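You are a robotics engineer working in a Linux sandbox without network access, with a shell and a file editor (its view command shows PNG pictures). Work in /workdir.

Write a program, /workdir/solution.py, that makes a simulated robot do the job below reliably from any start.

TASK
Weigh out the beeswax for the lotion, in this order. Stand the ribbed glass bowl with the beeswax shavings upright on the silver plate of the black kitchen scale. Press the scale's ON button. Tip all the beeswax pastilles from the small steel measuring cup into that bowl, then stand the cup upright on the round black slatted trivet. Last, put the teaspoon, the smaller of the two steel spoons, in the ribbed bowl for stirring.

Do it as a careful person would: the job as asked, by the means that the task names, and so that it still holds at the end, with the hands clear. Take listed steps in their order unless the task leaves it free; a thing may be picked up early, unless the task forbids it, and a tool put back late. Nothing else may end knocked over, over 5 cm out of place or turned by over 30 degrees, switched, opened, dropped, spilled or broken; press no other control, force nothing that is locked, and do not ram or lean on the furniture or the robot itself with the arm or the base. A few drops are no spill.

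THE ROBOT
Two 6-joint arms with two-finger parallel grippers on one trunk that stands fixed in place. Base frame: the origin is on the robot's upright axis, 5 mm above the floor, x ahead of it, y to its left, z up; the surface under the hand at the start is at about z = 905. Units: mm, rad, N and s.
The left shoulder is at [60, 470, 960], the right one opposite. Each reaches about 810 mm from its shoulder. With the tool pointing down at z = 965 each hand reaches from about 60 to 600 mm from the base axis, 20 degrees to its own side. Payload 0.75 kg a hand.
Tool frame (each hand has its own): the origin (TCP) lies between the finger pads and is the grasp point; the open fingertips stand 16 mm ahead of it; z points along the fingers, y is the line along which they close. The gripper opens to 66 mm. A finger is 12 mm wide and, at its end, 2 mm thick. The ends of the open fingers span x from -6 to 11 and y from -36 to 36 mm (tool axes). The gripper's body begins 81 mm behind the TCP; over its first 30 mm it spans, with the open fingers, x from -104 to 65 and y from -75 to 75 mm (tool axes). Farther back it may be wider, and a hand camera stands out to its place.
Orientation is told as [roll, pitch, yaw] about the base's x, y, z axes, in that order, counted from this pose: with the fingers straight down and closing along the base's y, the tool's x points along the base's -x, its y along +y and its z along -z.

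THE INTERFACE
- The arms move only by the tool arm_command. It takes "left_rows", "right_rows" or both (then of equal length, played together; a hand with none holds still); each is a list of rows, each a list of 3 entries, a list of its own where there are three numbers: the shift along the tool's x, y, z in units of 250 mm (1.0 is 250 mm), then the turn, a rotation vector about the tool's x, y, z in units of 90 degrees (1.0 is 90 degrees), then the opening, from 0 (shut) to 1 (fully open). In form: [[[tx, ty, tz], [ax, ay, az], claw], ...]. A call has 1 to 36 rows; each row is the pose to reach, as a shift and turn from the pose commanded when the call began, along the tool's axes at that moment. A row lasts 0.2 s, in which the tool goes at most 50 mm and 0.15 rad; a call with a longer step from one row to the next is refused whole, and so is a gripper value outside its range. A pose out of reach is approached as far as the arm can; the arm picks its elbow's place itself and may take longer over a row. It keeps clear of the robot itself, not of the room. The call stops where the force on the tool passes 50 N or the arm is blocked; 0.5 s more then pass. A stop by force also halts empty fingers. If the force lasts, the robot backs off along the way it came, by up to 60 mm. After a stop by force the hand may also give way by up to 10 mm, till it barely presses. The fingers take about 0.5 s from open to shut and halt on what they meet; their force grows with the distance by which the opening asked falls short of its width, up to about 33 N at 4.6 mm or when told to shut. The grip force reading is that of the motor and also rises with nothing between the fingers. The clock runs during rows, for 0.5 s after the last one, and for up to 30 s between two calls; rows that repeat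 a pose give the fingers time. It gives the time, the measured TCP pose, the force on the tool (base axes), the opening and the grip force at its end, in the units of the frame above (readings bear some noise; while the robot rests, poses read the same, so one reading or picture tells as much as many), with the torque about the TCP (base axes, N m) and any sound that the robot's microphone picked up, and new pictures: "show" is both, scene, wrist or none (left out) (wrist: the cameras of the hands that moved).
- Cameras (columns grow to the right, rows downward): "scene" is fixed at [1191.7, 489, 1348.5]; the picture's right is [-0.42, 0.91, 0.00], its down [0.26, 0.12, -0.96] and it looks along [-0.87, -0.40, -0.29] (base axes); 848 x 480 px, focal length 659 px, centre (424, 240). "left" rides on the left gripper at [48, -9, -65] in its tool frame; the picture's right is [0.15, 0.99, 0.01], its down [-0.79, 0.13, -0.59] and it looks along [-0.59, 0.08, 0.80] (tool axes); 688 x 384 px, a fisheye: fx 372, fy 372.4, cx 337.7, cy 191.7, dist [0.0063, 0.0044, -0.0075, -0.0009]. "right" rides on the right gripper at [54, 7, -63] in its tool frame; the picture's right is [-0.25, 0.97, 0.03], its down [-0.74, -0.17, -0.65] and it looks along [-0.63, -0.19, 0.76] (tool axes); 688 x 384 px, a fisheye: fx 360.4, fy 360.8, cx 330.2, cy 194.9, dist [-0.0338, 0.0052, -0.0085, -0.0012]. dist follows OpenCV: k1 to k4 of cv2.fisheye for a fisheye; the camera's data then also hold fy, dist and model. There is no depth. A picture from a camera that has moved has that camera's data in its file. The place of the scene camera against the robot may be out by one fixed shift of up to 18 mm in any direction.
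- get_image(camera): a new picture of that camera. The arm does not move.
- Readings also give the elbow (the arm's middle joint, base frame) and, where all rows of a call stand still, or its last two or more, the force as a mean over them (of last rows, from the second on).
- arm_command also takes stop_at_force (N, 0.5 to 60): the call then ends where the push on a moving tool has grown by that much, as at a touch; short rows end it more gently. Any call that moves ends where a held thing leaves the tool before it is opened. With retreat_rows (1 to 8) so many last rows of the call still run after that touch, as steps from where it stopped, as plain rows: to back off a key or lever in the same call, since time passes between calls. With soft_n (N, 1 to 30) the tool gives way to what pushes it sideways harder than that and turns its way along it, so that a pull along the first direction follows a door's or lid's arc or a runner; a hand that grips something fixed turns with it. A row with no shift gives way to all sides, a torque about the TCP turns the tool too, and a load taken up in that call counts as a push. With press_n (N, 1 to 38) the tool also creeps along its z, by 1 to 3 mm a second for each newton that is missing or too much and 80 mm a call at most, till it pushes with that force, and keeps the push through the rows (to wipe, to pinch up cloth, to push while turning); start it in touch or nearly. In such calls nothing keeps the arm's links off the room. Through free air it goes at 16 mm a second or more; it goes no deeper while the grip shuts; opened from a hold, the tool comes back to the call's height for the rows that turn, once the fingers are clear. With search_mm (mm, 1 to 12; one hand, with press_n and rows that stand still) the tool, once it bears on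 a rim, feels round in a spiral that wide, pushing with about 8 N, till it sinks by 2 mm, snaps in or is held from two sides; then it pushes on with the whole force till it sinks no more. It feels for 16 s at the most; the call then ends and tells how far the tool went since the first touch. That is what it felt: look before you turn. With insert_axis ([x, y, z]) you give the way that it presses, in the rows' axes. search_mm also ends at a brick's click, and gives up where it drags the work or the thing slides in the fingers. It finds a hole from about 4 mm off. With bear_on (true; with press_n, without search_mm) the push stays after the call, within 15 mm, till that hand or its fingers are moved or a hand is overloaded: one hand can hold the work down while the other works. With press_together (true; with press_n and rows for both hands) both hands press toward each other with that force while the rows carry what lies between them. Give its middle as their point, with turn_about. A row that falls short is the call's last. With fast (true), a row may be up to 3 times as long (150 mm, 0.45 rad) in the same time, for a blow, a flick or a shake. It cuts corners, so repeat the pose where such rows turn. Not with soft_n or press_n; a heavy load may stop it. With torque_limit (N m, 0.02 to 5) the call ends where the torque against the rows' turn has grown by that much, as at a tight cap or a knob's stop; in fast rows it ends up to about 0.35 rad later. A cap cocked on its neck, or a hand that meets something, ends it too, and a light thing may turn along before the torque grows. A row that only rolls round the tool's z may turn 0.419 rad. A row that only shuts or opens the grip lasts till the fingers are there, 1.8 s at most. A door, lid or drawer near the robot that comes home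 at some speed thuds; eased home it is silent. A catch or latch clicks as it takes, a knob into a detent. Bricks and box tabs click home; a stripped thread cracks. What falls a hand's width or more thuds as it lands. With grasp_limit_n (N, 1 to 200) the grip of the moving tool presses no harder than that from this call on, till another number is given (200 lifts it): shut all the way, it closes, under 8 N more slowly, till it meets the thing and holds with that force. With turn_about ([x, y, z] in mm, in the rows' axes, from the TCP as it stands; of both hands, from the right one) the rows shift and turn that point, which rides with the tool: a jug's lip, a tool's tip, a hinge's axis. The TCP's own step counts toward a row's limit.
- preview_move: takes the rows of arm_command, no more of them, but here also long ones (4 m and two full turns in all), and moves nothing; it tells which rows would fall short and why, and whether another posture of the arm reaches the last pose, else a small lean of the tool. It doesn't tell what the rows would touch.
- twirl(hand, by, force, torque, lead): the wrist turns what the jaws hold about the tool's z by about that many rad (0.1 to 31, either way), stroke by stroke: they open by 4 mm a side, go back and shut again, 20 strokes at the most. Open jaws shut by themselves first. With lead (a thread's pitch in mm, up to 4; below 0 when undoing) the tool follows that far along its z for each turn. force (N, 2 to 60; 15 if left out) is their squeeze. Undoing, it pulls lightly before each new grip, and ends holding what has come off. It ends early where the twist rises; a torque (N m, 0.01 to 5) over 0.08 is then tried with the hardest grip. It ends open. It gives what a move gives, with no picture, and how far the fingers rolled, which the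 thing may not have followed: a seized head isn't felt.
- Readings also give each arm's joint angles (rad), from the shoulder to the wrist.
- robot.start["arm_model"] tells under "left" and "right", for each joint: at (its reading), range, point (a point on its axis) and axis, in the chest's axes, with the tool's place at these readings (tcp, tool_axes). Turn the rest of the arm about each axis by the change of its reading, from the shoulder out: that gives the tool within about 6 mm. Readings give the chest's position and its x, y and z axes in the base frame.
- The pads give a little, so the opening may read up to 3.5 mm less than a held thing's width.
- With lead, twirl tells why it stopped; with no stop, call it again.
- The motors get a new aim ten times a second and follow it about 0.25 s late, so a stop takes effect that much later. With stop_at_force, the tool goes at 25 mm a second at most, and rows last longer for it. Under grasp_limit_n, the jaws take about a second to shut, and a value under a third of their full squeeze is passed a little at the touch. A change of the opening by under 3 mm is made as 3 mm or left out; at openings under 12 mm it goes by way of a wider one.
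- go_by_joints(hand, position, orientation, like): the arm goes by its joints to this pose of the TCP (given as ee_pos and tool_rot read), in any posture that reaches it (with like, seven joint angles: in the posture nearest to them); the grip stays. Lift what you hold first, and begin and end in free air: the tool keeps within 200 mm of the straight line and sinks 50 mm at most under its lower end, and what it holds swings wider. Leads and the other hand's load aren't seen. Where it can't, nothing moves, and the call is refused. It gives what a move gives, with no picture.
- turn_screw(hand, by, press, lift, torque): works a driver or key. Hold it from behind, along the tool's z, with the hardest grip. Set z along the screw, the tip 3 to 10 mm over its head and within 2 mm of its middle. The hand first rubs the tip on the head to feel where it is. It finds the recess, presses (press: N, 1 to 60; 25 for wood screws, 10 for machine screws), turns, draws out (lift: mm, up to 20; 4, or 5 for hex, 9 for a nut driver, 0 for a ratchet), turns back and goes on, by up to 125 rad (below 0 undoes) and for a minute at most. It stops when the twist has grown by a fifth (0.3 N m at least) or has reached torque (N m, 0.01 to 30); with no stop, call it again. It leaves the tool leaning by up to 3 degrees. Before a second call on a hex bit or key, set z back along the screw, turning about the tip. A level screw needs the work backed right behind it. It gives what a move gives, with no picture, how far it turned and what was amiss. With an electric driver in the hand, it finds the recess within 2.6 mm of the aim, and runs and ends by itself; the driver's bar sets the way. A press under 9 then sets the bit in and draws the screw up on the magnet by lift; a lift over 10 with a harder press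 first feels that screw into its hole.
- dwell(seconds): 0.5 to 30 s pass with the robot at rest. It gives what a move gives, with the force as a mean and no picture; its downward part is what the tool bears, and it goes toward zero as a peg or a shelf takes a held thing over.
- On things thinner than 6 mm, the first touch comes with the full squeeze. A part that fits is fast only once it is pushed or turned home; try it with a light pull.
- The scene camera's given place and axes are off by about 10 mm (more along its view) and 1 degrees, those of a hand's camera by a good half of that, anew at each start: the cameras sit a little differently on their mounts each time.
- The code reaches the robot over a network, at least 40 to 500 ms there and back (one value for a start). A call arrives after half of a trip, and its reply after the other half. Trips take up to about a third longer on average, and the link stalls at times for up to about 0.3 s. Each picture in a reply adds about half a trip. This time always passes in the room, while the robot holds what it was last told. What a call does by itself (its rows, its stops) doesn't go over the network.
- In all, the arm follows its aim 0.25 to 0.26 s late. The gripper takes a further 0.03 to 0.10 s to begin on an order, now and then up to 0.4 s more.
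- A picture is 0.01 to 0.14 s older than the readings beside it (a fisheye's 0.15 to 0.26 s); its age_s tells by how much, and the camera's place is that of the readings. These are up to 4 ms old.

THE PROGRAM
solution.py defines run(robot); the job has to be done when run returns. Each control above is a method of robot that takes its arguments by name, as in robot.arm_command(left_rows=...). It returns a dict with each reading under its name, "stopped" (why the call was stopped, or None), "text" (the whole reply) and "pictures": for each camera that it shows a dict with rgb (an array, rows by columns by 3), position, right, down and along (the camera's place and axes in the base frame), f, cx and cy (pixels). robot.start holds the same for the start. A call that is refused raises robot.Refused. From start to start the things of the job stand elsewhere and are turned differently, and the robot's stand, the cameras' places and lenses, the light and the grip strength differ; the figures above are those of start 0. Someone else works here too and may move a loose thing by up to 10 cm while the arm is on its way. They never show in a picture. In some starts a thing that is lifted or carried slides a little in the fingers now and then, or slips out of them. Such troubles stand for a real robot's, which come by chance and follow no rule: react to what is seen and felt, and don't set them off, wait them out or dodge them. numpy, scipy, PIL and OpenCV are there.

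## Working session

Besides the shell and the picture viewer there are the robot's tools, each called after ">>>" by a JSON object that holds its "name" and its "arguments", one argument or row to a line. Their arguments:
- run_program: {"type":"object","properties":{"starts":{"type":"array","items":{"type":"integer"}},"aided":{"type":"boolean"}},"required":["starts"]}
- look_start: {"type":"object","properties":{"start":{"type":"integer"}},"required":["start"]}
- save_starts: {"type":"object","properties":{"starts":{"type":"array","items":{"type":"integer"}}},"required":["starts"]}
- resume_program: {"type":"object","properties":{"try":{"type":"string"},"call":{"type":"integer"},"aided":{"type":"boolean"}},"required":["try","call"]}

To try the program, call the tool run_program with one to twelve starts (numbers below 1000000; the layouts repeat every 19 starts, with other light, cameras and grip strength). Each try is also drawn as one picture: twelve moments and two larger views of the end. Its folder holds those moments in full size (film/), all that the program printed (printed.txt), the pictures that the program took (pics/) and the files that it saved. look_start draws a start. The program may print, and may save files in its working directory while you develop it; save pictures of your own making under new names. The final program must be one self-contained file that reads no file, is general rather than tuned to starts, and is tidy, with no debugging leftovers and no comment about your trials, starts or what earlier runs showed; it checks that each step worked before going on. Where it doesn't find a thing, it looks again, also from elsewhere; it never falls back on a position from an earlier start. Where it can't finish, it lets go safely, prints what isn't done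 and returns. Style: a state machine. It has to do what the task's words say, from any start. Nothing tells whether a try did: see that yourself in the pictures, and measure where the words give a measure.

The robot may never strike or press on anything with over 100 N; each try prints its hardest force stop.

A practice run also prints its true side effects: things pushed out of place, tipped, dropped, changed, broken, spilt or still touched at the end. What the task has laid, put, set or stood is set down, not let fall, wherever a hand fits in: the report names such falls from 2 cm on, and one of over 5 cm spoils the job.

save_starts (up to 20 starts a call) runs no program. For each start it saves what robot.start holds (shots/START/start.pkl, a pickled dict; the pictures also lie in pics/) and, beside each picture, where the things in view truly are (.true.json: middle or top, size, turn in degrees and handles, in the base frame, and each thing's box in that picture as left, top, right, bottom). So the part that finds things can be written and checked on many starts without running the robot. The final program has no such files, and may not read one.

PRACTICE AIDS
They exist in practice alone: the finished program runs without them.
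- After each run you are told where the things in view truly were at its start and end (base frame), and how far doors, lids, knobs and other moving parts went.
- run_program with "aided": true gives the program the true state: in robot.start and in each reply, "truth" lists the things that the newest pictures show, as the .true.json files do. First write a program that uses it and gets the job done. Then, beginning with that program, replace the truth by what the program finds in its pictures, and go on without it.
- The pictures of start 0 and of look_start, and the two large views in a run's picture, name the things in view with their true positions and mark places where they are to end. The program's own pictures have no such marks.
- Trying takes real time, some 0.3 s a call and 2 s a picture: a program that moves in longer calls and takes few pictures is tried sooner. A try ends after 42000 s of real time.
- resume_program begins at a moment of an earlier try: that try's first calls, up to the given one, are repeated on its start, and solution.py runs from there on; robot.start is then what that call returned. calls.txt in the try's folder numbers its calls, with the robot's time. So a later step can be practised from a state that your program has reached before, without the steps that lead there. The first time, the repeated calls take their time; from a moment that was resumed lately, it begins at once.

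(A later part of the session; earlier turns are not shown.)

```bash
cd /workdir; cat dev/src/a_base.py dev/src/b_arm.py dev/src/c_view.py
```

```text
"""Weigh out beeswax with a two-armed robot.

The ribbed bowl goes on the scale, the scale is switched on, the pastilles are
tipped from the cup into the bowl, the cup goes on the trivet and the teaspoon
into the bowl. Lengths are in mm, angles in rad, poses are 4x4 matrices in the
base frame. The state machine is the class Job at the end of this file.
"""
from collections import Counter
from contextlib import suppress
from dataclasses import dataclass, field, replace
from enum import Enum, auto
from functools import cached_property
from itertools import combinations

import cv2
import numpy as np
from scipy.ndimage import distance_transform_edt, gaussian_filter1d, map_coordinates
from scipy.optimize import least_squares
from scipy.spatial import ConvexHull
from scipy.spatial.transform import Rotation

X, Y, Z = np.eye(3)
LEVEL = X + Y  # a factor that drops the height
DEG = np.pi / 180
SIDES = ("left", "right")


class Retry(Exception):
    """A step did not work; the state machine looks again and repeats it."""


# ------------------------------------------------------------------ geometry

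def unit(v):
    return v / (np.linalg.norm(v, axis=-1, keepdims=True) + 1e-12)


def norm(v):
    return np.linalg.norm(v, axis=-1)


def wrap(angle):
    return (angle + np.pi) % (2 * np.pi) - np.pi


def bearing(v):
    return np.arctan2(v[..., 1], v[..., 0])


def heading(angle):
    """Level unit vectors at the given bearings."""
    return np.stack([np.cos(angle), np.sin(angle), np.zeros_like(angle)], -1)


def around(count):
    return np.arange(count) * 2 * np.pi / count


def shift(v):
    """Translations; like turn, it takes arrays of values as well."""
    v = np.asarray(v, float)
    pose = np.zeros(v.shape[:-1] + (4, 4)) + np.eye(4)
    pose[..., :3, 3] = v
    return pose


def turn(axis, angle):
    """Rotations about the axis "x", "y" or "z"."""
    i, j = {"x": (1, 2), "y": (2, 0), "z": (0, 1)}[axis]
    pose = np.zeros(np.shape(angle) + (4, 4)) + np.eye(4)
    pose[..., i, i] = pose[..., j, j] = np.cos(angle)
    pose[..., j, i] = np.sin(angle)
    pose[..., i, j] = -pose[..., j, i]
    return pose


def twist(move, rotvec):
    pose = shift(move)
    pose[..., :3, :3] = Rotation.from_rotvec(rotvec).as_matrix()
    return pose


def inverse(pose):
    return np.linalg.inv(pose)


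def place_of(pose):
    return pose[..., :3, 3]


def carry(pose, points):
    """Points (n, 3) given in the axes of a pose, in the outer frame."""
    return points @ np.swapaxes(pose[..., :3, :3], -1, -2) + pose[..., None, :3, 3]


def rotvec_between(a, b):
    return Rotation.from_matrix(a[:3, :3].T @ b[:3, :3]).as_rotvec()


def between(a, b, fractions):
    """Poses on the straight way from a to b."""
    t = np.asarray(fractions)[:, None]
    return a @ twist(t * place_of(inverse(a) @ b), t * rotvec_between(a, b))


def eased(steps):
    """Fractions up to 1 that start and end slowly, no step over 1/steps."""
    count = int(np.ceil(steps)) + 2
    speed = np.minimum(np.minimum(np.arange(count), np.arange(count)[::-1]) + 1, 3)
    return np.cumsum(speed) / speed.sum()


def tool_pose(point, azimuth, tilt, roll=0.0):
    """Fingers down, tilted forward along the azimuth, then rolled."""
    return shift(point) @ turn("z", azimuth) @ turn("y", np.pi - tilt) @ turn("z", roll)


def camera_pose(picture):
    u, _, vt = np.linalg.svd(np.transpose([picture[axis] for axis in ("right", "down", "along")]))
    pose = shift(picture["position"])
    pose[:3, :3] = u @ vt
    return pose


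def grid(*axes):
    """All combinations of the given values, as one flat array per axis."""
    return [a.ravel() for a in np.meshgrid(*axes, indexing="ij")]


# ---------------------------------------------------------------------- arms

MAX_GAP = 66.0
TIP = np.array([3.3, 0.0, 16.0])  # middle of the fingertips, in tool axes
# Corners of one finger in tool axes, y counted from its tip's inner face.
FINGER = np.array([[8.2, 0, 16], [8.2, 2, 16], [-1.6, 0, 16], [-1.6, 2, 16],
                   [20.6, 5.9, -45], [20.6, 28.1, -45], [-23.2, 5.9, -45], [-23.2, 28.1, -45]])
# Points round the gripper's rail, its two cameras and the wrist.
GRIPPER = np.hstack([grid([-30, 30], [-75, -40, 0, 40, 75], [-81, -111]),
                     grid([-104, -65], [-30, 30], [-81, -130]),
                     grid([45, 68], [-20, 20], [-60, -105]),
                     grid([-35, 35], [-35, 35], [-160, -220])]).T


def finger_corners(gap, sign):
    return (FINGER + gap / 2 * Y) * [1, sign, 1]


def hand_points(gap):
    """Points on the outside of the hand, in tool axes."""
    outer = np.array([finger_corners(gap, sign)[1::2] for sign in (-1, 1)])
    return np.vstack([np.linspace(outer[:, :2], outer[:, 2:], 8).reshape(-1, 3), GRIPPER])


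class Arm:
    """Kinematics and motion of one arm.

    The motors' readings are off by a joint error that Calibration finds.
    "Motor" angles are as read; all other angles and poses are true ones.
    """

    SAG = np.array([0, 3.4, 0, 30, 10, 0]) * 1e-3  # rad per N m
    DRAG = np.array([1.5, 10, 7, 2, 3, 2]) * 1e-3  # rad lost to friction
    DRAG_BY_LOAD = np.array([0, 1.0, 0, 0, 0, 0]) * 1e-3

    def __init__(self, robot, side):
        self.robot, self.side = robot, side
        model = robot.start["arm_model"][side]
        points, axes, at, limits = (np.delete(model[key], 2, 0)
                                    for key in ("point", "axis", "at", "range"))
        upper, fore = points[2] - points[1], points[4] - points[2]
        hand = np.array(model["tcp"]) - points[4]
        self.shoulder = points[1] + robot.start["chest position"]
        self.upper, self.fore, self.hand = norm(upper), norm(fore), norm(hand)
        self.crank = np.arctan2(upper @ np.cross(axes[1], Z), upper[2]) - at[1]
        self.signs = np.sign([axes[0] @ Z, 1, 1, axes[3] @ fore, 1, axes[5] @ hand])
        self.low, self.high = np.sort(limits * self.signs[:, None]).T
        self.low[2] = self.crank + 0.3  # the elbow stays bent
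        self.low[4] = 0.15  # and so does the wrist
        self.offset, self.flex = np.zeros(6), np.zeros(6)
        self.mount = np.eye(4)  # correction of the camera's place on the hand
        self.load = 0.0  # kg
        self.opening = MAX_GAP
        self.read(robot.start)
        self.bracket = inverse(self.reading) @ camera_pose(robot.start["pictures"][side])
        self.start_afresh()

    def start_afresh(self):
        """Take the pose as read for the commanded one."""
        self.lean, self.trim = np.zeros(6), np.zeros(6)
        self.goal, self.commanded = self.motors, self.reading
        self.anchored = False  # whether the commanded pose is known exactly

    def frames(self, q):
        """Frames after each joint; the last one is the tool's pose."""
        waist = shift(self.shoulder) @ turn("z", q[..., 0])
        upper = waist @ turn("y", q[..., 1] + self.crank)
        fore = upper @ shift(self.upper * Z) @ turn("y", q[..., 2] - self.crank)
        rolled = fore @ shift(self.fore * Z) @ turn("z", q[..., 3])
        wrist = rolled @ turn("y", q[..., 4])
        tool = wrist @ shift(self.hand * Z) @ turn("z", q[..., 5])
        return waist, upper, fore, rolled, wrist, tool

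    def forward(self, q):
        return self.frames(q)[-1]

    def solve(self, poses):
        """Joint angles, elbow up; out of reach, the elbow comes out straight."""
        wrist = place_of(poses) - poses[..., :3, 2] * self.hand - self.shoulder
        cosine = (norm(wrist) ** 2 - self.upper ** 2 - self.fore ** 2) / (2 * self.upper * self.fore)
        bend = np.arccos(np.clip(cosine, -1, 1))
        rise = (np.arctan2(norm(wrist[..., :2]), wrist[..., 2])
                - np.arctan2(self.fore * np.sin(bend), self.upper + self.fore * np.cos(bend)))
        rest = turn("y", -rise - bend) @ turn("z", -bearing(wrist)) @ poses
        return np.stack([bearing(wrist), rise - self.crank, bend + self.crank,
                         np.arctan2(rest[..., 1, 2], rest[..., 0, 2]),
                         np.arccos(np.clip(rest[..., 2, 2], -1, 1)),
                         np.arctan2(rest[..., 2, 1], -rest[..., 2, 0])], -1)

    def slack(self, poses):
        """How far the nearest joint is from its limit; below 0: out of reach."""
        q = self.solve(poses)
        return np.minimum(q - self.low, self.high - q).min(-1)

    def weight_torques(self, q):
        frames = self.frames(q)
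        _, shoulder, elbow, wrist, _, tcp = map(place_of, frames)
        masses = ((1, (shoulder + elbow) / 2, 0.8), (2, (elbow + wrist) / 2, 0.75),
                  (5, 0.6 * wrist + 0.4 * tcp, 0.7), (5, tcp, self.load))
        torques = []
        for joint, (frame, column) in enumerate(zip(frames, (2, 1, 1, 2, 1, 2))):
            lever = sum((at - place_of(frame)) * kg for link, at, kg in masses if link >= joint)
            axis = frame[..., :3, column]
            torques.append(9.8e-3 * (lever[..., 0] * axis[..., 1] - lever[..., 1] * axis[..., 0]))
        return np.stack(torques, -1)

    def joint_error(self, torques):
        return self.offset + self.flex * torques

    def read(self, reply):
        def get(name):
            return np.array(reply[f"{self.side}_{name}"], float)

        roll, pitch, yaw = get("tool_rot")
        self.reading = (shift(get("ee_pos")) @ turn("z", yaw) @ turn("y", pitch)
                        @ turn("x", roll) @ turn("y", np.pi))
        self.motors = np.delete(get("joint angles"), 2) * self.signs
        self.gap = float(get("finger_gap"))
        self.heard = str(reply.get("heard", ""))

    @property
    def joints(self):
        return self.motors + self.joint_error(self.weight_torques(self.motors))

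    @property
    def pose(self):
        """Where the tool is."""
        return self.forward(self.joints)

    @property
    def target(self):
        """Where the tool was last sent."""
        return self.forward(self.goal + self.joint_error(self.weight_torques(self.goal)))

    @property
    def lag(self):
        """How far the tool has stayed above its target, as when it bears on something."""
        return (self.pose - self.target)[2, 3]

    def aim_for(self, motors):
        """The command that brings the soft, dragging joints to these angles."""
        torques = self.weight_torques(motors)
        drag = self.DRAG + self.DRAG_BY_LOAD * np.abs(torques)
        return self.forward(motors + self.lean * drag - self.SAG * torques + self.trim)

    def anchor(self):
        """If the commanded pose is in doubt, rise a little by an absolute command."""
        if self.anchored:
            return
        q = self.solve(shift(5 * Z) @ self.target)
        motors = q - self.joint_error(self.weight_torques(q))
        self.lean, self.trim = np.sign(motors - self.motors), np.zeros(6)
        aim = self.aim_for(motors)
        angles = Rotation.from_matrix((aim @ turn("y", np.pi))[:3, :3]).as_euler("xyz")
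        reply = self.robot.go_by_joints(hand=self.side, position=place_of(aim).tolist(),
                                        orientation=angles.tolist(),
                                        like=np.insert(motors * self.signs, 2, 0).tolist())
        self.goal, self.commanded, self.anchored = motors, aim, True
        self.take(reply)

    def take(self, reply):
        self.read(reply)
        self.anchored &= "out of reach" not in reply["text"]
        if reply["stopped"]:
            self.start_afresh()
            raise Retry(f"the {self.side} arm was stopped: {reply['stopped']}")

    def play(self, path, opening=None, hold=0):
        """Run through joint angles, one row each, and rest for hold rows."""
        if opening is not None:
            self.opening = opening
        aims = [self.commanded]
        for q in path:
            motors = q - self.joint_error(self.weight_torques(q))
            step = motors - self.goal
            lean = np.clip(self.lean + np.where(np.abs(step) > 1e-4, step, 0) / 5e-4, -1, 1)
            self.trim *= (1 - np.abs(lean - self.lean) / 2) * np.exp(-np.abs(step).max())
            self.lean, self.goal = lean, motors
            aim = self.aim_for(motors)
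            count = 1 + int(max(norm(place_of(aim - aims[-1])) / 48,
                                norm(rotvec_between(aims[-1], aim)) / 0.145))
            aims += list(between(aims[-1], aim, np.arange(1, count + 1) / count))
        aims = aims[1:] + aims[-1:] * hold
        for first in range(0, len(aims), 36):
            part, base = aims[first:first + 36], self.commanded
            rows = [[(place_of(inverse(base) @ aim) / 250).tolist(),
                     (rotvec_between(base, aim) / (np.pi / 2)).tolist(),
                     self.opening / MAX_GAP] for aim in part]
            reply = self.robot.arm_command(**{f"{self.side}_rows": rows})
            self.commanded = part[-1]
            self.take(reply)

    def follow(self, poses, **options):
        """Run through tool poses, one row each."""
        path = self.solve(poses)
        jumps = np.abs(np.diff(np.vstack([self.goal, path]), axis=0))
        if self.slack(poses).min() < -0.03 or jumps.max() > 1.0:
            raise Retry(f"the way is out of the {self.side} arm's reach")
        self.play(path, **options)

    def line(self, pose, step=20.0, grip=np.eye(4), **options):
        """Bring the tool, or a thing that it has in this grip, straight to a pose."""
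        start = self.target @ inverse(grip)
        steps = max(norm(place_of(pose - start)), 250 * norm(rotvec_between(start, pose))) / step
        self.follow(between(start, pose, eased(steps)) @ grip, **options)

    def raised(self, q, floor):
        """Joint angles with the shoulder turned back until the hand is above a height."""
        q = q.copy()
        for _ in range(100):
            low = carry(self.forward(q), hand_points(MAX_GAP))[..., 2].min(-1) < floor
            q[..., 1] -= 0.01 * low
        return q

    def travel(self, pose, floor):
        """Go to a pose by even turns of the joints, crossing above a height."""
        def way(start, end):
            steps = np.abs((end - start) / [0.07, 0.06, 0.1, 0.12, 0.12, 0.13]).max()
            return start + eased(steps)[:, None] * (end - start) if steps > 0 else np.empty((0, 6))

        start, end = self.solve(self.target), self.solve(pose)
        first, last = self.raised(start, floor), self.raised(end, floor)
        if not self.anchored:
            self.play(way(start, first))
            self.anchor()
            start = first
        self.play(np.vstack([way(start, first), self.raised(way(first, last), floor), way(last, end)]))

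    def settle(self, tolerance=1.5, rounds=4):
        """Take up what the joints still lack of the last target."""
        for _ in range(rounds):
            if norm(place_of(self.pose - self.target)) < tolerance:
                return
            lack = self.goal - self.motors
            back = (lack * self.lean <= 0) & (np.abs(lack) > tolerance / 750)
            self.trim = np.where(back, 0, np.clip(self.trim + lack, -0.03, 0.03))
            self.lean = np.where(back, np.sign(lack), self.lean)
            self.play([self.solve(self.target)])

    def come_to_rest(self):
        """Settle in free air, and make sure that the tool has arrived."""
        self.settle(3)
        if norm(place_of(self.pose - self.target)) > 7 or norm(rotvec_between(self.pose, self.target)) > 0.06:
            self.goal, self.anchored = self.motors, False
            raise Retry(f"the {self.side} hand has not arrived where it was sent")

    def set_opening(self, opening):
        self.play([], opening=opening, hold=3)


# ------------------------------------------------------------------ pictures

def blur(image, sigma):
    return cv2.GaussianBlur(image, (0, 0), sigma)


def sample(image, pixels, outside="nearest"):
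    return map_coordinates(image, [pixels[..., 1], pixels[..., 0]], order=1, mode=outside)


def edge_field(gray):
    """Edges as complex numbers: twice their direction, of a length that levels off at 1."""
    along = (cv2.Sobel(gray, -1, 0, 1) - 1j * cv2.Sobel(gray, -1, 1, 0)) / 8
    edges = along ** 2 / (np.abs(along) ** 2 + 0.02 ** 2)
    return np.dstack([edges.real, edges.imag])


class View:
    """A picture with its camera's geometry; arm is None for the scene camera."""

    def __init__(self, picture, arm=None):
        self.arm = arm
        self.rgb = np.asarray(picture["rgb"], np.float32)
        self.gray = np.log(blur(self.rgb.mean(2), 0.7) + 10)
        self.focal = np.array([picture["f"], picture.get("fy", picture["f"])])
        self.middle = np.array([picture["cx"], picture["cy"]])
        self.dist = picture["dist"] if picture.get("model") == "fisheye" else None
        self.range = 1500 if self.dist is None else 300  # up to which it shows things well
        self.pose = camera_pose(picture)
        self.clear = np.ones(self.gray.shape, np.float32)  # 0 where nothing can be seen
        self.blurred = {}
        if arm:
            self.motors, self.gap = arm.motors, arm.gap
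            self.torques = arm.weight_torques(arm.motors)
            self.rounding = inverse(arm.forward(arm.motors)) @ arm.reading
            self.bracket = inverse(arm.reading) @ self.pose
            self.locate()
            self.mask_fingers()

    def locate(self):
        """Set the tool's and the camera's pose from the arm's calibration."""
        arm = self.arm
        self.tool = arm.forward(self.motors + arm.joint_error(self.torques)) @ self.rounding
        self.pose = self.tool @ self.bracket @ arm.mount

    def mask_fingers(self):
        rows, columns = self.gray.shape
        rays = self.local_rays(np.dstack(np.meshgrid(np.arange(columns), np.arange(rows))))
        hidden = rays[..., 2] < np.cos(58 * DEG)
        camera = inverse(self.pose) @ self.tool
        for sign in (-1, 1):
            corners = carry(camera, finger_corners(self.gap, sign))
            faces = ConvexHull(np.vstack([corners, np.zeros(3)])).equations
            hidden |= (rays @ faces[np.abs(faces[:, 3]) < 1e-6, :3].T < 0.008).all(-1)
        self.clear = (~hidden).astype(np.float32)

    @property
    def eye(self):
        return place_of(self.pose)

    @cached_property
    def tones(self):
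        """How dark, yellow, smooth, plain and shiny each pixel is, from 0 to 1, against the light counter."""
        log, clear = np.log(blur(self.rgb, 1.2) + 10), self.clear > 0
        low, high = np.percentile(self.gray[clear], [45, 80])
        log -= np.median(log[clear & (self.gray >= low) & (self.gray <= high)], 0)
        dark = np.clip(-log.mean(2) / 0.6 - 0.3, 0, 1)
        yellow = np.clip((log[..., :2].min(2) - log[..., 2]) / 0.3 - 0.3, 0, 1)
        neutral = blur(np.clip(1.6 - np.ptp(log, axis=2) / 0.25, 0, 1), 1.5)
        rough = blur((self.gray - blur(self.gray, 2)) ** 2, 1.2)
        smooth = 1 / (1 + rough / 0.035 ** 2)
        plain = (1 - dark) * neutral * smooth
        shiny = neutral * (1 - (1 - 0.5 * dark) / (1 + blur(rough, 1.5) / 0.04 ** 2))
        return np.dstack([dark, yellow, smooth, plain ** 2, shiny ** 2])

    def cues(self, sigma):
        """Edges, tones and clearness as one blurred image."""
        if sigma not in self.blurred:
            layers = np.dstack([edge_field(self.gray), self.tones, self.clear])
            self.blurred[sigma] = blur(layers * self.clear[..., None], sigma)
        return self.blurred[sigma]

    def spread(self, angle):
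        return np.polyval([*self.dist[::-1], 1], np.minimum(angle, 1.25) ** 2)

    def local_pixels(self, points):
        """Pixels of points given in the camera's axes."""
        if self.dist is None:
            scale = 1 / np.maximum(points[..., 2], 1e-3)
        else:
            radius = np.hypot(points[..., 0], points[..., 1]) + 1e-9
            angle = np.arctan2(radius, points[..., 2])
            scale = angle * self.spread(angle) / radius
        return points[..., :2] * scale[..., None] * self.focal + self.middle

    def local_rays(self, pixels):
        """Unit rays of pixels, in the camera's axes."""
        flat = (pixels - self.middle) / self.focal
        radius = norm(flat)[..., None]
        angle = np.arctan(radius)
        if self.dist is not None:
            for _ in range(6):
                angle = radius / self.spread(angle)
        return np.concatenate([unit(flat) * np.sin(angle), np.cos(angle)], -1)

    def pixels(self, points):
        return self.local_pixels((points - self.eye) @ self.pose[:3, :3])

    def sees(self, points):
        return sample(self.clear, self.pixels(points), "constant") > 0.99

    def trust(self, points):
        """How much this view counts for points, by their distance."""
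        return np.minimum(self.range / norm(points - self.eye), 1) ** 3


class Plan:
    """A view redrawn as seen from straight above, true at the middle's height.

    Columns run along the base's x, rows along its y.
    """

    def __init__(self, view, middle, reach, cell):
        self.cell = cell
        counts = (np.ones(2) * reach / cell).astype(int)
        self.corner = middle - np.r_[counts * cell, 0]
        self.points = self.point(np.dstack(np.meshgrid(*map(np.arange, 2 * counts + 1))))
        self.pixels = pixels = view.pixels(self.points).astype(np.float32)
        shrink = cell * view.focal[0] / norm(middle - view.eye)
        rgb = cv2.remap(blur(view.rgb, max(0.35 * shrink, 0.3)), pixels, None,
                        cv2.INTER_LINEAR, borderMode=cv2.BORDER_REPLICATE)
        self.clear = cv2.remap(view.clear, pixels, None, cv2.INTER_LINEAR) > 0.99
        self.gray = np.log(rgb.mean(2) + 10)
        self.tint = np.log(rgb + 10) @ np.float32([-0.5, 0, 1.5])  # brings out the counter's pattern

    def point(self, cells):
        return self.corner + np.asarray(cells) @ np.eye(2, 3) * self.cell


def erode(mask, size):
    return cv2.erode(mask.astype(np.uint8), np.ones((size, size), np.uint8)) > 0
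```

```bash
cd /workdir; cat dev/src/d_calib.py dev/src/e_room.py dev/src/f_find.py
```

```text
# --------------------------------------------------------------- calibration

class Calibration:
    """Finds the joint errors, the hand cameras' mounts and the counter's height.

    The outline of the fingers ties each camera to its hand; the pattern of the
    flat counter, matched between pictures, ties the hands to the counter.
    """

    # Expected sizes, per arm: joint offsets, joint flex, mount shift, mount turn.
    SPREAD = np.r_[0.02, 0.012, 0.02, 0.05, 0.04, 0.04, 1e-6, 0.001, 0.002, 0.01, 0.01, 1e-6,
                   4, 4, 7, [0.006] * 3]

    def __init__(self, arms, counter=905.0):
        self.arms, self.nominal, self.counter = arms, counter, counter
        self.values = np.zeros(2 * len(self.SPREAD) + 1)
        self.outlines, self.features, self.views, self.matches = {}, {}, [], []
        self.sift = cv2.SIFT_create(1500, contrastThreshold=0.02)

    def find_fingers(self, views):
        """Fit the outline of the open fingers in the mean of one hand's views."""
        view = views[0]
        gray = np.mean([np.minimum(v.gray, np.median(v.gray[:120])) for v in views], 0)
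        points, ahead = [], []
        for sign in (-1, 1):
            corners = finger_corners(view.gap, sign)
            for a, b, span in ((5, 1, (0.45, 0.95, 16)), (0, 2, (0.2, 0.85, 8)), (2, 6, (0.07, 0.75, 18))):
                edge = corners[b] - corners[a]
                points.append(corners[a] + np.linspace(*span)[:, None] * edge)
                ahead.append(points[-1] + sign * 0.1 * unit(edge))
        points, ahead = (carry(inverse(view.bracket), np.vstack(p)) for p in (points, ahead))
        along = unit(view.local_pixels(ahead) - view.local_pixels(points))
        outward = np.stack([-along[:, 1], along[:, 0]], -1)
        moves = np.transpose(grid(*[np.arange(-r, r + 1, 1.5) for r in (13.5, 13.5, 24)]))
        pixels, soft = view.local_pixels(points - moves[:, None]), blur(gray, 2)
        contrast = sample(soft, pixels + 5 * outward) - sample(soft, pixels - 5 * outward)
        mount = np.r_[moves[contrast.sum(1).argmax()], 0, 0, 0]
        for reach in (9, 4):
            pixels = view.local_pixels(carry(inverse(twist(mount[:3], mount[3:])), points))
            steps = np.arange(-reach, reach + 0.1, 0.25)
            profiles = np.exp(sample(gray, pixels[:, None] + outward[:, None] * steps[:, None]))
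            rise = gaussian_filter1d(profiles, 2, axis=1, order=1)
            found = pixels + outward * steps[rise.argmax(1), None]
            self.outlines[view.arm] = (view, points, outward, found)
            mount = least_squares(
                lambda m: np.r_[self.outline_misfit(view.arm, twist(m[:3], m[3:])), m / self.SPREAD[12:]],
                mount, x_scale=self.SPREAD[12:], loss="soft_l1").x
        first = self.arms.index(view.arm) * len(self.SPREAD)
        self.values[first + 12:first + 18] = mount / self.SPREAD[12:]
        self.apply(self.values)
        for other in views:
            other.locate()
            other.mask_fingers()

    def outline_misfit(self, arm, mount):
        view, points, outward, found = self.outlines[arm]
        return 2 * ((view.local_pixels(carry(inverse(mount), points)) - found) * outward).sum(1)

    def add(self, view):
        """Match the counter's pattern in a hand's view with the earlier views."""
        self.views.append(view)
        height = view.eye[2] - self.counter
        middle = view.eye - height * Z + 0.8 * height * view.pose[:3, 2] * [1, 1, 0]
        plan = Plan(view, middle, min(1.5 * height, 450), 1.2)
        detail = blur(plan.tint, 1) - blur(plan.tint, 8)
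        usable = plan.clear & (norm(plan.points - view.eye) < 2.2 * height)
        if usable.sum() < 2000:
            return
        usable &= (np.abs(detail) < 0.2) & (plan.gray > np.percentile(plan.gray[usable], 70) - 0.6)
        spots, codes = self.sift.detectAndCompute(np.clip(128 + 800 * detail, 0, 255).astype(np.uint8),
                                                  erode(usable, 13).astype(np.uint8))
        if len(spots) < 12:
            return
        points = plan.point([spot.pt for spot in spots])
        rays = unit((points - view.eye) @ view.pose[:3, :3])
        pairs = []
        for other, (old_points, old_codes, old_rays) in self.features.items():
            near = (norm(points[:, None] - old_points) < 90).astype(np.uint8)
            best = [m for m in cv2.BFMatcher().knnMatch(codes, old_codes, 2, near) if len(m) == 2]
            good = [(a.queryIdx, a.trainIdx) for a, b in best if a.distance < 0.72 * b.distance]
            if len(good) < 12:
                continue
            new, old = np.transpose(good)
            flat = cv2.findHomography(points[new, :2], old_points[old, :2], cv2.RANSAC, 2.0)[1]
            kept = np.flatnonzero(flat)
            if len(kept) >= 12:
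                some = kept[::1 + len(kept) // 50]
                pairs.append((len(kept), view, other, rays[new[some]], old_rays[old[some]]))
        self.matches += [pair[1:] for pair in sorted(pairs, key=lambda p: -p[0])[:4]]
        self.features[view] = (points, codes, rays)

    def apply(self, values):
        for arm, part in zip(self.arms, values[:-1].reshape(2, -1) * self.SPREAD):
            arm.offset, arm.flex, arm.mount = part[:6], part[6:12], twist(part[12:15], part[15:])
        self.counter = self.nominal + 12 * values[-1]
        for view in self.views:
            view.locate()

    def misfit(self, values):
        self.apply(values)
        parts = [self.outline_misfit(arm, arm.mount) for arm in self.outlines]
        for first, second, *rays in self.matches:
            spots, ranges = [], 0
            for view, local in zip((first, second), rays):
                ray = local @ view.pose[:3, :3].T
                length = (self.counter - view.eye[2]) / ray[:, 2:]
                spots.append(view.eye[:2] + ray[:, :2] * length)
                ranges = ranges + length
            parts.append(((spots[0] - spots[1]) * 700 / ranges).ravel())
        return np.concatenate(parts)

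    def update(self, views):
        """Take in more views and fit all values, trusting ever smaller misfits; gives the counter's height."""
        for view in views:
            self.add(view)
        for width in (30, 8, 2, 1):
            trust = 1 / np.sqrt(1 + (self.misfit(self.values) / width) ** 2)
            self.values = least_squares(lambda v: np.r_[self.misfit(v) * trust, 1.5 * v],
                                        self.values, max_nfev=4).x
        self.apply(self.values)
        return self.counter


# -------------------------------------------------------------------- things

@dataclass(frozen=True)
class Vessel:
    """Measures of a round vessel; its frame lies in the middle of its foot."""

    rim: float  # radius
    height: float
    foot: float  # radius
    wall: float  # radius of the wall where it meets the rim
    lean: float  # of the wall
    depth: float  # how far the fingertips may go below the rim
    chord: float  # how much of the rim a slanting finger may span


BOWL = Vessel(rim=70.5, height=89, foot=36, wall=67, lean=14 * DEG, depth=28, chord=42)
CUP = Vessel(rim=38.3, height=51.5, foot=35, wall=37.2, lean=3 * DEG, depth=22, chord=32)
VESSELS = {"bowl": BOWL, "cup": CUP}
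# The scale's frame lies on its plate, with x pointing away from the display.
PLATE_RADIUS, PLATE_HEIGHT = 51.2, 19.4
SCALE_RADIUS, SCALE_MIDDLE = 90.0, -22.0
ON_BUTTON, DISPLAY = np.array([-73.5, 47, 1.7]), np.array([-78.0, 0, 0])
TRIVET_RADIUS, TRIVET_HEIGHT = 90.0, 18.0
# The cup's x points along its handle, the teaspoon's toward its bowl.
SPOON_DISH = np.array([48.0, 0, 7])
SPOON_HANDLE = np.array([(-66, 3.3, 6), (-42, 2.5, 7.6), (-15, 1.7, 9), (8, 1, 9.5), (22, 1, 6)])  # one edge
BIG_SPOON = 1.35  # the other spoon's size against the teaspoon's
MASS = {"bowl": 0.35, "cup": 0.1, "teaspoon": 0.02}  # kg
JAW = {"bowl": 36.0, "cup": 30.0, "teaspoon": 28.0}  # opening to take it or let it go
# The heights over the counter at which each thing's frame may stand.
LEVELS = {"teaspoon": [0], "bowl": [0, PLATE_HEIGHT], "cup": [0, TRIVET_HEIGHT],
          "scale": [PLATE_HEIGHT], "trivet": [TRIVET_HEIGHT]}
# Each thing as upright cones: place along its x, top, radius there, flare.
CONES = {"bowl": [(0, 90, 72, 0.3)],
         "plain bowl": [(0, 69, 63.5, 0.3)],
         "cup": [(0, 52, 39, 0)] + [(x, 53, 12, 1) for x in (50, 72, 94, 116)],
         "scale": [(SCALE_MIDDLE, 2, SCALE_RADIUS, 0)],
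         "trivet": [(0, 0, TRIVET_RADIUS, 0)],
         "teaspoon": [(x, 14, 15, 0) for x in (-55, -20, 20, 55)]}


def ring(radius, height, count):
    return radius * heading(around(count)) + height * Z


SHAPES = {"bowl": np.vstack([ring(72, 90, 16), ring(57, 45, 12), ring(BOWL.foot, 0, 8)]),
          "cup": np.vstack([ring(39, 52, 12), ring(CUP.foot, 0, 8),
                            np.transpose(grid([65, 95, 126], [-10, 10], [52]))]),
          "teaspoon": np.transpose(grid([-70, -35, 0, 35, 70], [0], [5]))}


WORK_MIDDLE, WORK_REACH = 510 * X, np.array([370, 900])  # the area that the hands' cameras cover
CLUTTER_HEIGHT = 80.0  # allowed for things of unknown kind


class Ground:
    """A map of the counter's extent and of the things of unknown kind on it.

    The counter is bare where two views from different places agree on its pattern.
    """

    CELL = 2.5

    def __init__(self, views, room):
        self.counter, slopes, agreement = room.counter, {}, 0
        for view in views:
            self.plan = Plan(view, WORK_MIDDLE + room.counter * Z, WORK_REACH, self.CELL)
            down, across = np.gradient(blur(self.plan.tint, 0.7) - blur(self.plan.tint, 4))
            slopes[view] = (across + 1j * down) / (np.hypot(across, down) + 1e-4) * erode(self.plan.clear, 5)
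        for one, other in combinations(views, 2):
            if norm(one.eye - other.eye) > 80:
                alike, lined = slopes[one] * slopes[other].conj(), slopes[one] * slopes[other]
                means = blur(np.dstack([alike.real, lined.real, lined.imag]), 4)
                agreement = np.maximum(agreement, means[..., 0] - norm(means[..., 1:]))
        bare = agreement > 0.33
        outline = cv2.convexHull(cv2.findNonZero(erode(bare, 9).astype(np.uint8)))
        self.inside = cv2.fillConvexPoly(np.zeros(bare.shape, np.uint8), outline, 1) > 0
        known = room.clearance(self.plan.points[..., None, :] + [0 * Z, 50 * Z]) < 28
        cores = erode(self.inside & ~bare & ~known, 7)
        self.distance = self.CELL * (distance_transform_edt(~cores) - 3)

    def cells(self, points):
        return (points - self.plan.corner) / self.CELL

    def bears(self, points):
        """Whether each set of points lies over the counter."""
        return sample(self.inside.astype(float), self.cells(points), "constant").min(-1) > 0.5

    def clearance(self, points):
        """Least distance from each set of points to the things of unknown kind."""
        beside = sample(self.distance, self.cells(points))
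        return np.maximum(points[..., 2] - self.counter - CLUTTER_HEIGHT, beside).min(-1)


@dataclass
class Room:
    """What is known of the counter and the things on it."""

    counter: float = 905.0  # its height
    poses: dict = field(default_factory=dict)  # of the things of the job, by name
    others: list = field(default_factory=list)  # kinds and poses of other things
    ground: Ground = None

    def clearance(self, points, without=()):
        """Least distance from each set of points to the things of known kind."""
        least = np.full(points.shape[:-2], np.inf)
        for name, pose in [*self.poses.items(), *self.others]:
            for along, top, radius, flare in CONES[name] if name not in without else ():
                offsets = points - place_of(pose @ shift([along, 0, top]))
                above = offsets[..., 2]
                beside = np.hypot(offsets[..., 0], offsets[..., 1]) - radius - flare * np.minimum(above, 0)
                least = np.minimum(least, np.maximum(above, beside).min(-1))
        return least


# ------------------------------------------------------------------- finding

EDGE, DARK, YELLOW, SMOOTH, PLAIN, SHINY, CLEAR = 0, 2, 3, 4, 5, 6, 7  # layers of View.cues; edges take two


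@dataclass
class Mark:
    """Points on a thing that show one cue; those of an edge have its directions too."""

    cue: int
    weight: float
    points: np.ndarray
    tangents: np.ndarray = field(default_factory=lambda: X)


def oval(weight, middle, radii, count=48):
    """The edge of a level oval, with as many points for each direction."""
    stretch, angles = np.r_[np.ones(2) * radii, 0], around(count)
    return Mark(EDGE, weight, middle + stretch * unit(stretch * heading(angles)), heading(angles + np.pi / 2))


def strip(weight, stations, count=14):
    """Both edges of a strip along x; a station is x, half the width and the height."""
    x = np.linspace(stations[0][0], stations[-1][0], count)
    points = np.stack([np.interp(x, np.transpose(stations)[0], part) for part in np.transpose(stations)], 1)
    points = np.array([points, points * [1, -1, 1]])
    return Mark(EDGE, weight, np.vstack(points), np.vstack(np.gradient(points, axis=1)))


def spoon_look(size):
    handle = strip(0.7, size * SPOON_HANDLE)
    return [oval(1.0, size * SPOON_DISH, size * np.array([22.2, 14.5]), 24), handle,
            Mark(SHINY, 0.8, size * (SPOON_DISH + ring(10, 0, 10) * [1.5, 1, 1])),
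            Mark(SHINY, 0.4, handle.points[::2] * [1, 0, 1]),
            Mark(PLAIN, 0.4, size * (SPOON_DISH + ring(24, 0, 12) * [1.35, 1, 1])),
            *[Mark(PLAIN, 0.3, size * np.transpose(grid(np.arange(-65, 20, 14), [y], [7]))) for y in (-11, 11)]]


CUP_LOOK = [oval(2.0, CUP.height * Z, CUP.rim), strip(1.0, [(46, 7.6, 51), (80, 7.8, 51), (116, 10, 50.5)])]
LOOKS = {
    "bowl": [oval(2.0, 87.7 * Z, 69.7, 72), Mark(YELLOW, 0.7, ring(16, 25, 8)),
             Mark(EDGE, 0.3, ring(60, 50, 36), ring(0.35, 1, 36))],
    "plain bowl": [oval(1.0, 67 * Z, 61.5, 72)],
    "cup": CUP_LOOK,
    "full cup": CUP_LOOK + [Mark(YELLOW, 0.6, ring(20, CUP.height, 12))],
    "scale": [oval(1.0, 0 * Z, PLATE_RADIUS), oval(1.0, SCALE_MIDDLE * X - 4 * Z, SCALE_RADIUS - 0.5),
              oval(0.2, ON_BUTTON, 8.5, 12), oval(0.2, ON_BUTTON * [1, -1, 1], 8.5, 12),
              Mark(EDGE, 0.5, DISPLAY + np.transpose(grid([-12, 12], np.arange(-24, 25, 6), [0])), Y),
              Mark(DARK, 0.3, ring(82, -3, 24) + SCALE_MIDDLE * X)],
    "trivet": [oval(1.0, 0 * Z, TRIVET_RADIUS - 1), oval(0.5, 0 * Z, 81.5),
               Mark(EDGE, 1.0, np.vstack([ring(30, 0, 12), ring(58, 0, 24)])),
               Mark(DARK, 0.7, np.vstack([ring(40, 0, 12), ring(80, 0, 24)]))],
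    "teaspoon": spoon_look(1.0)}
HANDLE_LOOK = [*[strip(1.0, part, 5) for part in (SPOON_HANDLE[:2], SPOON_HANDLE[1:3], SPOON_HANDLE[2:])],
               Mark(SHINY, 1.0, strip(1.0, SPOON_HANDLE).points * [1, 0, 1])]
# What a thing might be mistaken for, and where that would lie in the thing's axes.
RIVALS = {"full cup": ([oval(1.0, 53 * Z, 33)], np.eye(4)),  # a jar's lid
          "bowl": (LOOKS["plain bowl"], np.eye(4)),
          "teaspoon": (spoon_look(BIG_SPOON), shift((1 - BIG_SPOON) * SPOON_DISH * X))}
STANDING = np.array([5, 5, 0.6, 0, 0, 0.07])  # how far off a standing thing's rough pose may be


def close_look(name, pose, view):
    """What shows of a thing at the fingers; of the cup, the near rim, the far rim and the wall's outlines."""
    if name != "cup":
        return {"bowl": LOOKS["bowl"], "teaspoon": HANDLE_LOOK}[name]
    eye = place_of(inverse(pose) @ view.pose)
    half = np.arccos(min(CUP.wall / norm(eye * LEVEL), 0.9))
    near, far = (bearing(eye) + np.linspace(*span, 24) for span in ((-half, half), (half, 2 * np.pi - half)))
    up = np.linspace(0.1, 0.85, 10)[:, None]
    walls = [(CUP.foot + up * (CUP.wall - CUP.foot)) * heading(side) + up * CUP.height * Z for side in far[[0, -1]]]
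    return [*[Mark(EDGE, weight, 37.5 * heading(arc) + 50.7 * Z, heading(arc + np.pi / 2))
              for weight, arc in ((1.5, near), (1.0, far))],
            Mark(EDGE, 1.0, np.vstack(walls), Z), Mark(SMOOTH, 0.5, ring(10, CUP.height, 8))]


def blend(look, scores):
    """The geometric mean of the marks' scores, so that none can be missing."""
    logs = sum(mark.weight * np.log(np.maximum(score, -0.05) + 0.1) for mark, score in zip(look, scores))
    return np.exp(logs / sum(mark.weight for mark in look)) - 0.1


def overlay(views, middle, reach, cell):
    """The cues of all views in one plan, layer by layer."""
    total, seen = 0, 0.15
    for view in views:
        plan = Plan(view, middle, reach, cell)
        trust = (plan.clear * view.trust(plan.points))[..., None]
        tones = cv2.remap(view.tones, plan.pixels, None, cv2.INTER_LINEAR)
        total, seen = total + trust * np.dstack([edge_field(plan.gray), tones]), seen + trust
    return np.moveaxis(blur((total / seen).astype(np.float32), 0.7), 2, 0)


def search(views, look, middle, reach, yaws, count):
    """The likeliest poses of a thing that stands at the middle's height."""
    cell, margin = 2.5, 56
    heights = [round(mark.points[:, 2].mean()) for mark in look]
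    plans = {height: np.pad(overlay(views, middle + height * Z, reach, cell), [(0,), (margin,), (margin,)])
             for height in set(heights)}
    rows, columns = np.subtract(plans[heights[0]].shape[1:], 2 * margin)

    def fit(mark, plan, yaw):
        cells = np.rint(carry(turn("z", yaw), mark.points) / cell).astype(int) + margin
        twice = 2 * (bearing(mark.tangents) + yaw) * np.ones(len(cells))
        total = 0
        for (column, row, _), angle in zip(cells, twice.astype(np.float32)):
            part = plan[mark.cue:, row:row + rows, column:column + columns]
            total = total + (part[0] * np.cos(angle) + part[1] * np.sin(angle) if mark.cue == EDGE else part[0])
        return total / len(cells)

    scores = np.array([blend(look, [fit(mark, plans[height], yaw) for mark, height in zip(look, heights)])
                       for yaw in yaws])
    best, poses = scores.max(0), []
    for _ in range(count):
        row, column = np.unravel_index(best.argmax(), best.shape)
        place = middle + cell * np.array([column - columns // 2, row - rows // 2, 0])
        poses.append(shift(place) @ turn("z", yaws[scores[:, row, column].argmax()]))
        cv2.circle(best, (int(column), int(row)), 14, -1, -1)
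    return poses


def likeness(views, look, poses, sigma=1.2):
    """How well the views agree with a thing at each of these poses, at most 1."""
    scores = []
    for mark in look:
        points, ahead = carry(poses, mark.points), carry(poses, mark.points + unit(mark.tangents))
        total, seen = 0.015, 0.15
        for view in views:
            pixels = view.pixels(points)
            cues = cv2.remap(view.cues(sigma), pixels.astype(np.float32), None, cv2.INTER_LINEAR)
            shown = cues[..., mark.cue]
            if mark.cue == EDGE:
                twice = 2 * bearing(view.pixels(ahead) - pixels)
                shown = shown * np.cos(twice) + cues[..., EDGE + 1] * np.sin(twice)
            trust = view.trust(place_of(poses[0]))
            total, seen = total + trust * shown.mean(1), seen + trust * cues[..., CLEAR].mean(1)
        scores.append(total / seen)
    return blend(look, scores) * np.ones(len(poses))


def refine(views, look, pose, spread, pivot=np.zeros(3)):
    """The pose nearby that agrees best with the views, and its likeness.

    The spread tells how far the pose may be off: in shifts and in turns about
    the pivot, all in the thing's axes.
    """
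    def moved(steps):
        steps = steps * spread
        return pose @ twist(pivot + steps[:, :3], steps[:, 3:]) @ shift(-pivot)

    views = [view for view in views if any(view.sees(carry(pose, mark.points)).any() for mark in look)]
    random, best = np.random.default_rng(0), np.zeros((1, 6))
    coarse = 8 if any(norm(view.eye - place_of(pose)) < 160 for view in views) else 4
    for sigma, size in zip(np.repeat([coarse, 4, 2, 1.2], 4), 1.2 * 0.72 ** np.arange(16)):
        first, second, third = best[random.integers(len(best), size=(3, 160))]
        steps = np.vstack([best, first + 0.6 * (second - third) + size * random.normal(size=(160, 6))])
        steps *= spread > 0
        scores = likeness(views, look, moved(steps), sigma) - 0.005 * (steps ** 2).sum(1)
        best = steps[np.argsort(-scores)[:20]]
    return moved(best)[0], likeness(views, look, moved(best))[0]


def find(views, kind, middle, reach, count=3):
    """Poses at which a standing thing shows, with their likeness, the best first."""
    found, yaws = [], around(1 if kind.endswith("bowl") else 72)
    for start in search(views, LOOKS[kind], middle, reach, yaws, count):
        pose, score = refine(views, LOOKS[kind], start, STANDING)
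        rival, place = RIVALS.get(kind, (None, None))
        if not rival or refine(views, rival, pose @ place, STANDING * [2, 1, 1, 1, 1, 1])[1] < score:
            found.append((pose, score))
    return sorted(found, key=lambda one: -one[1])
```

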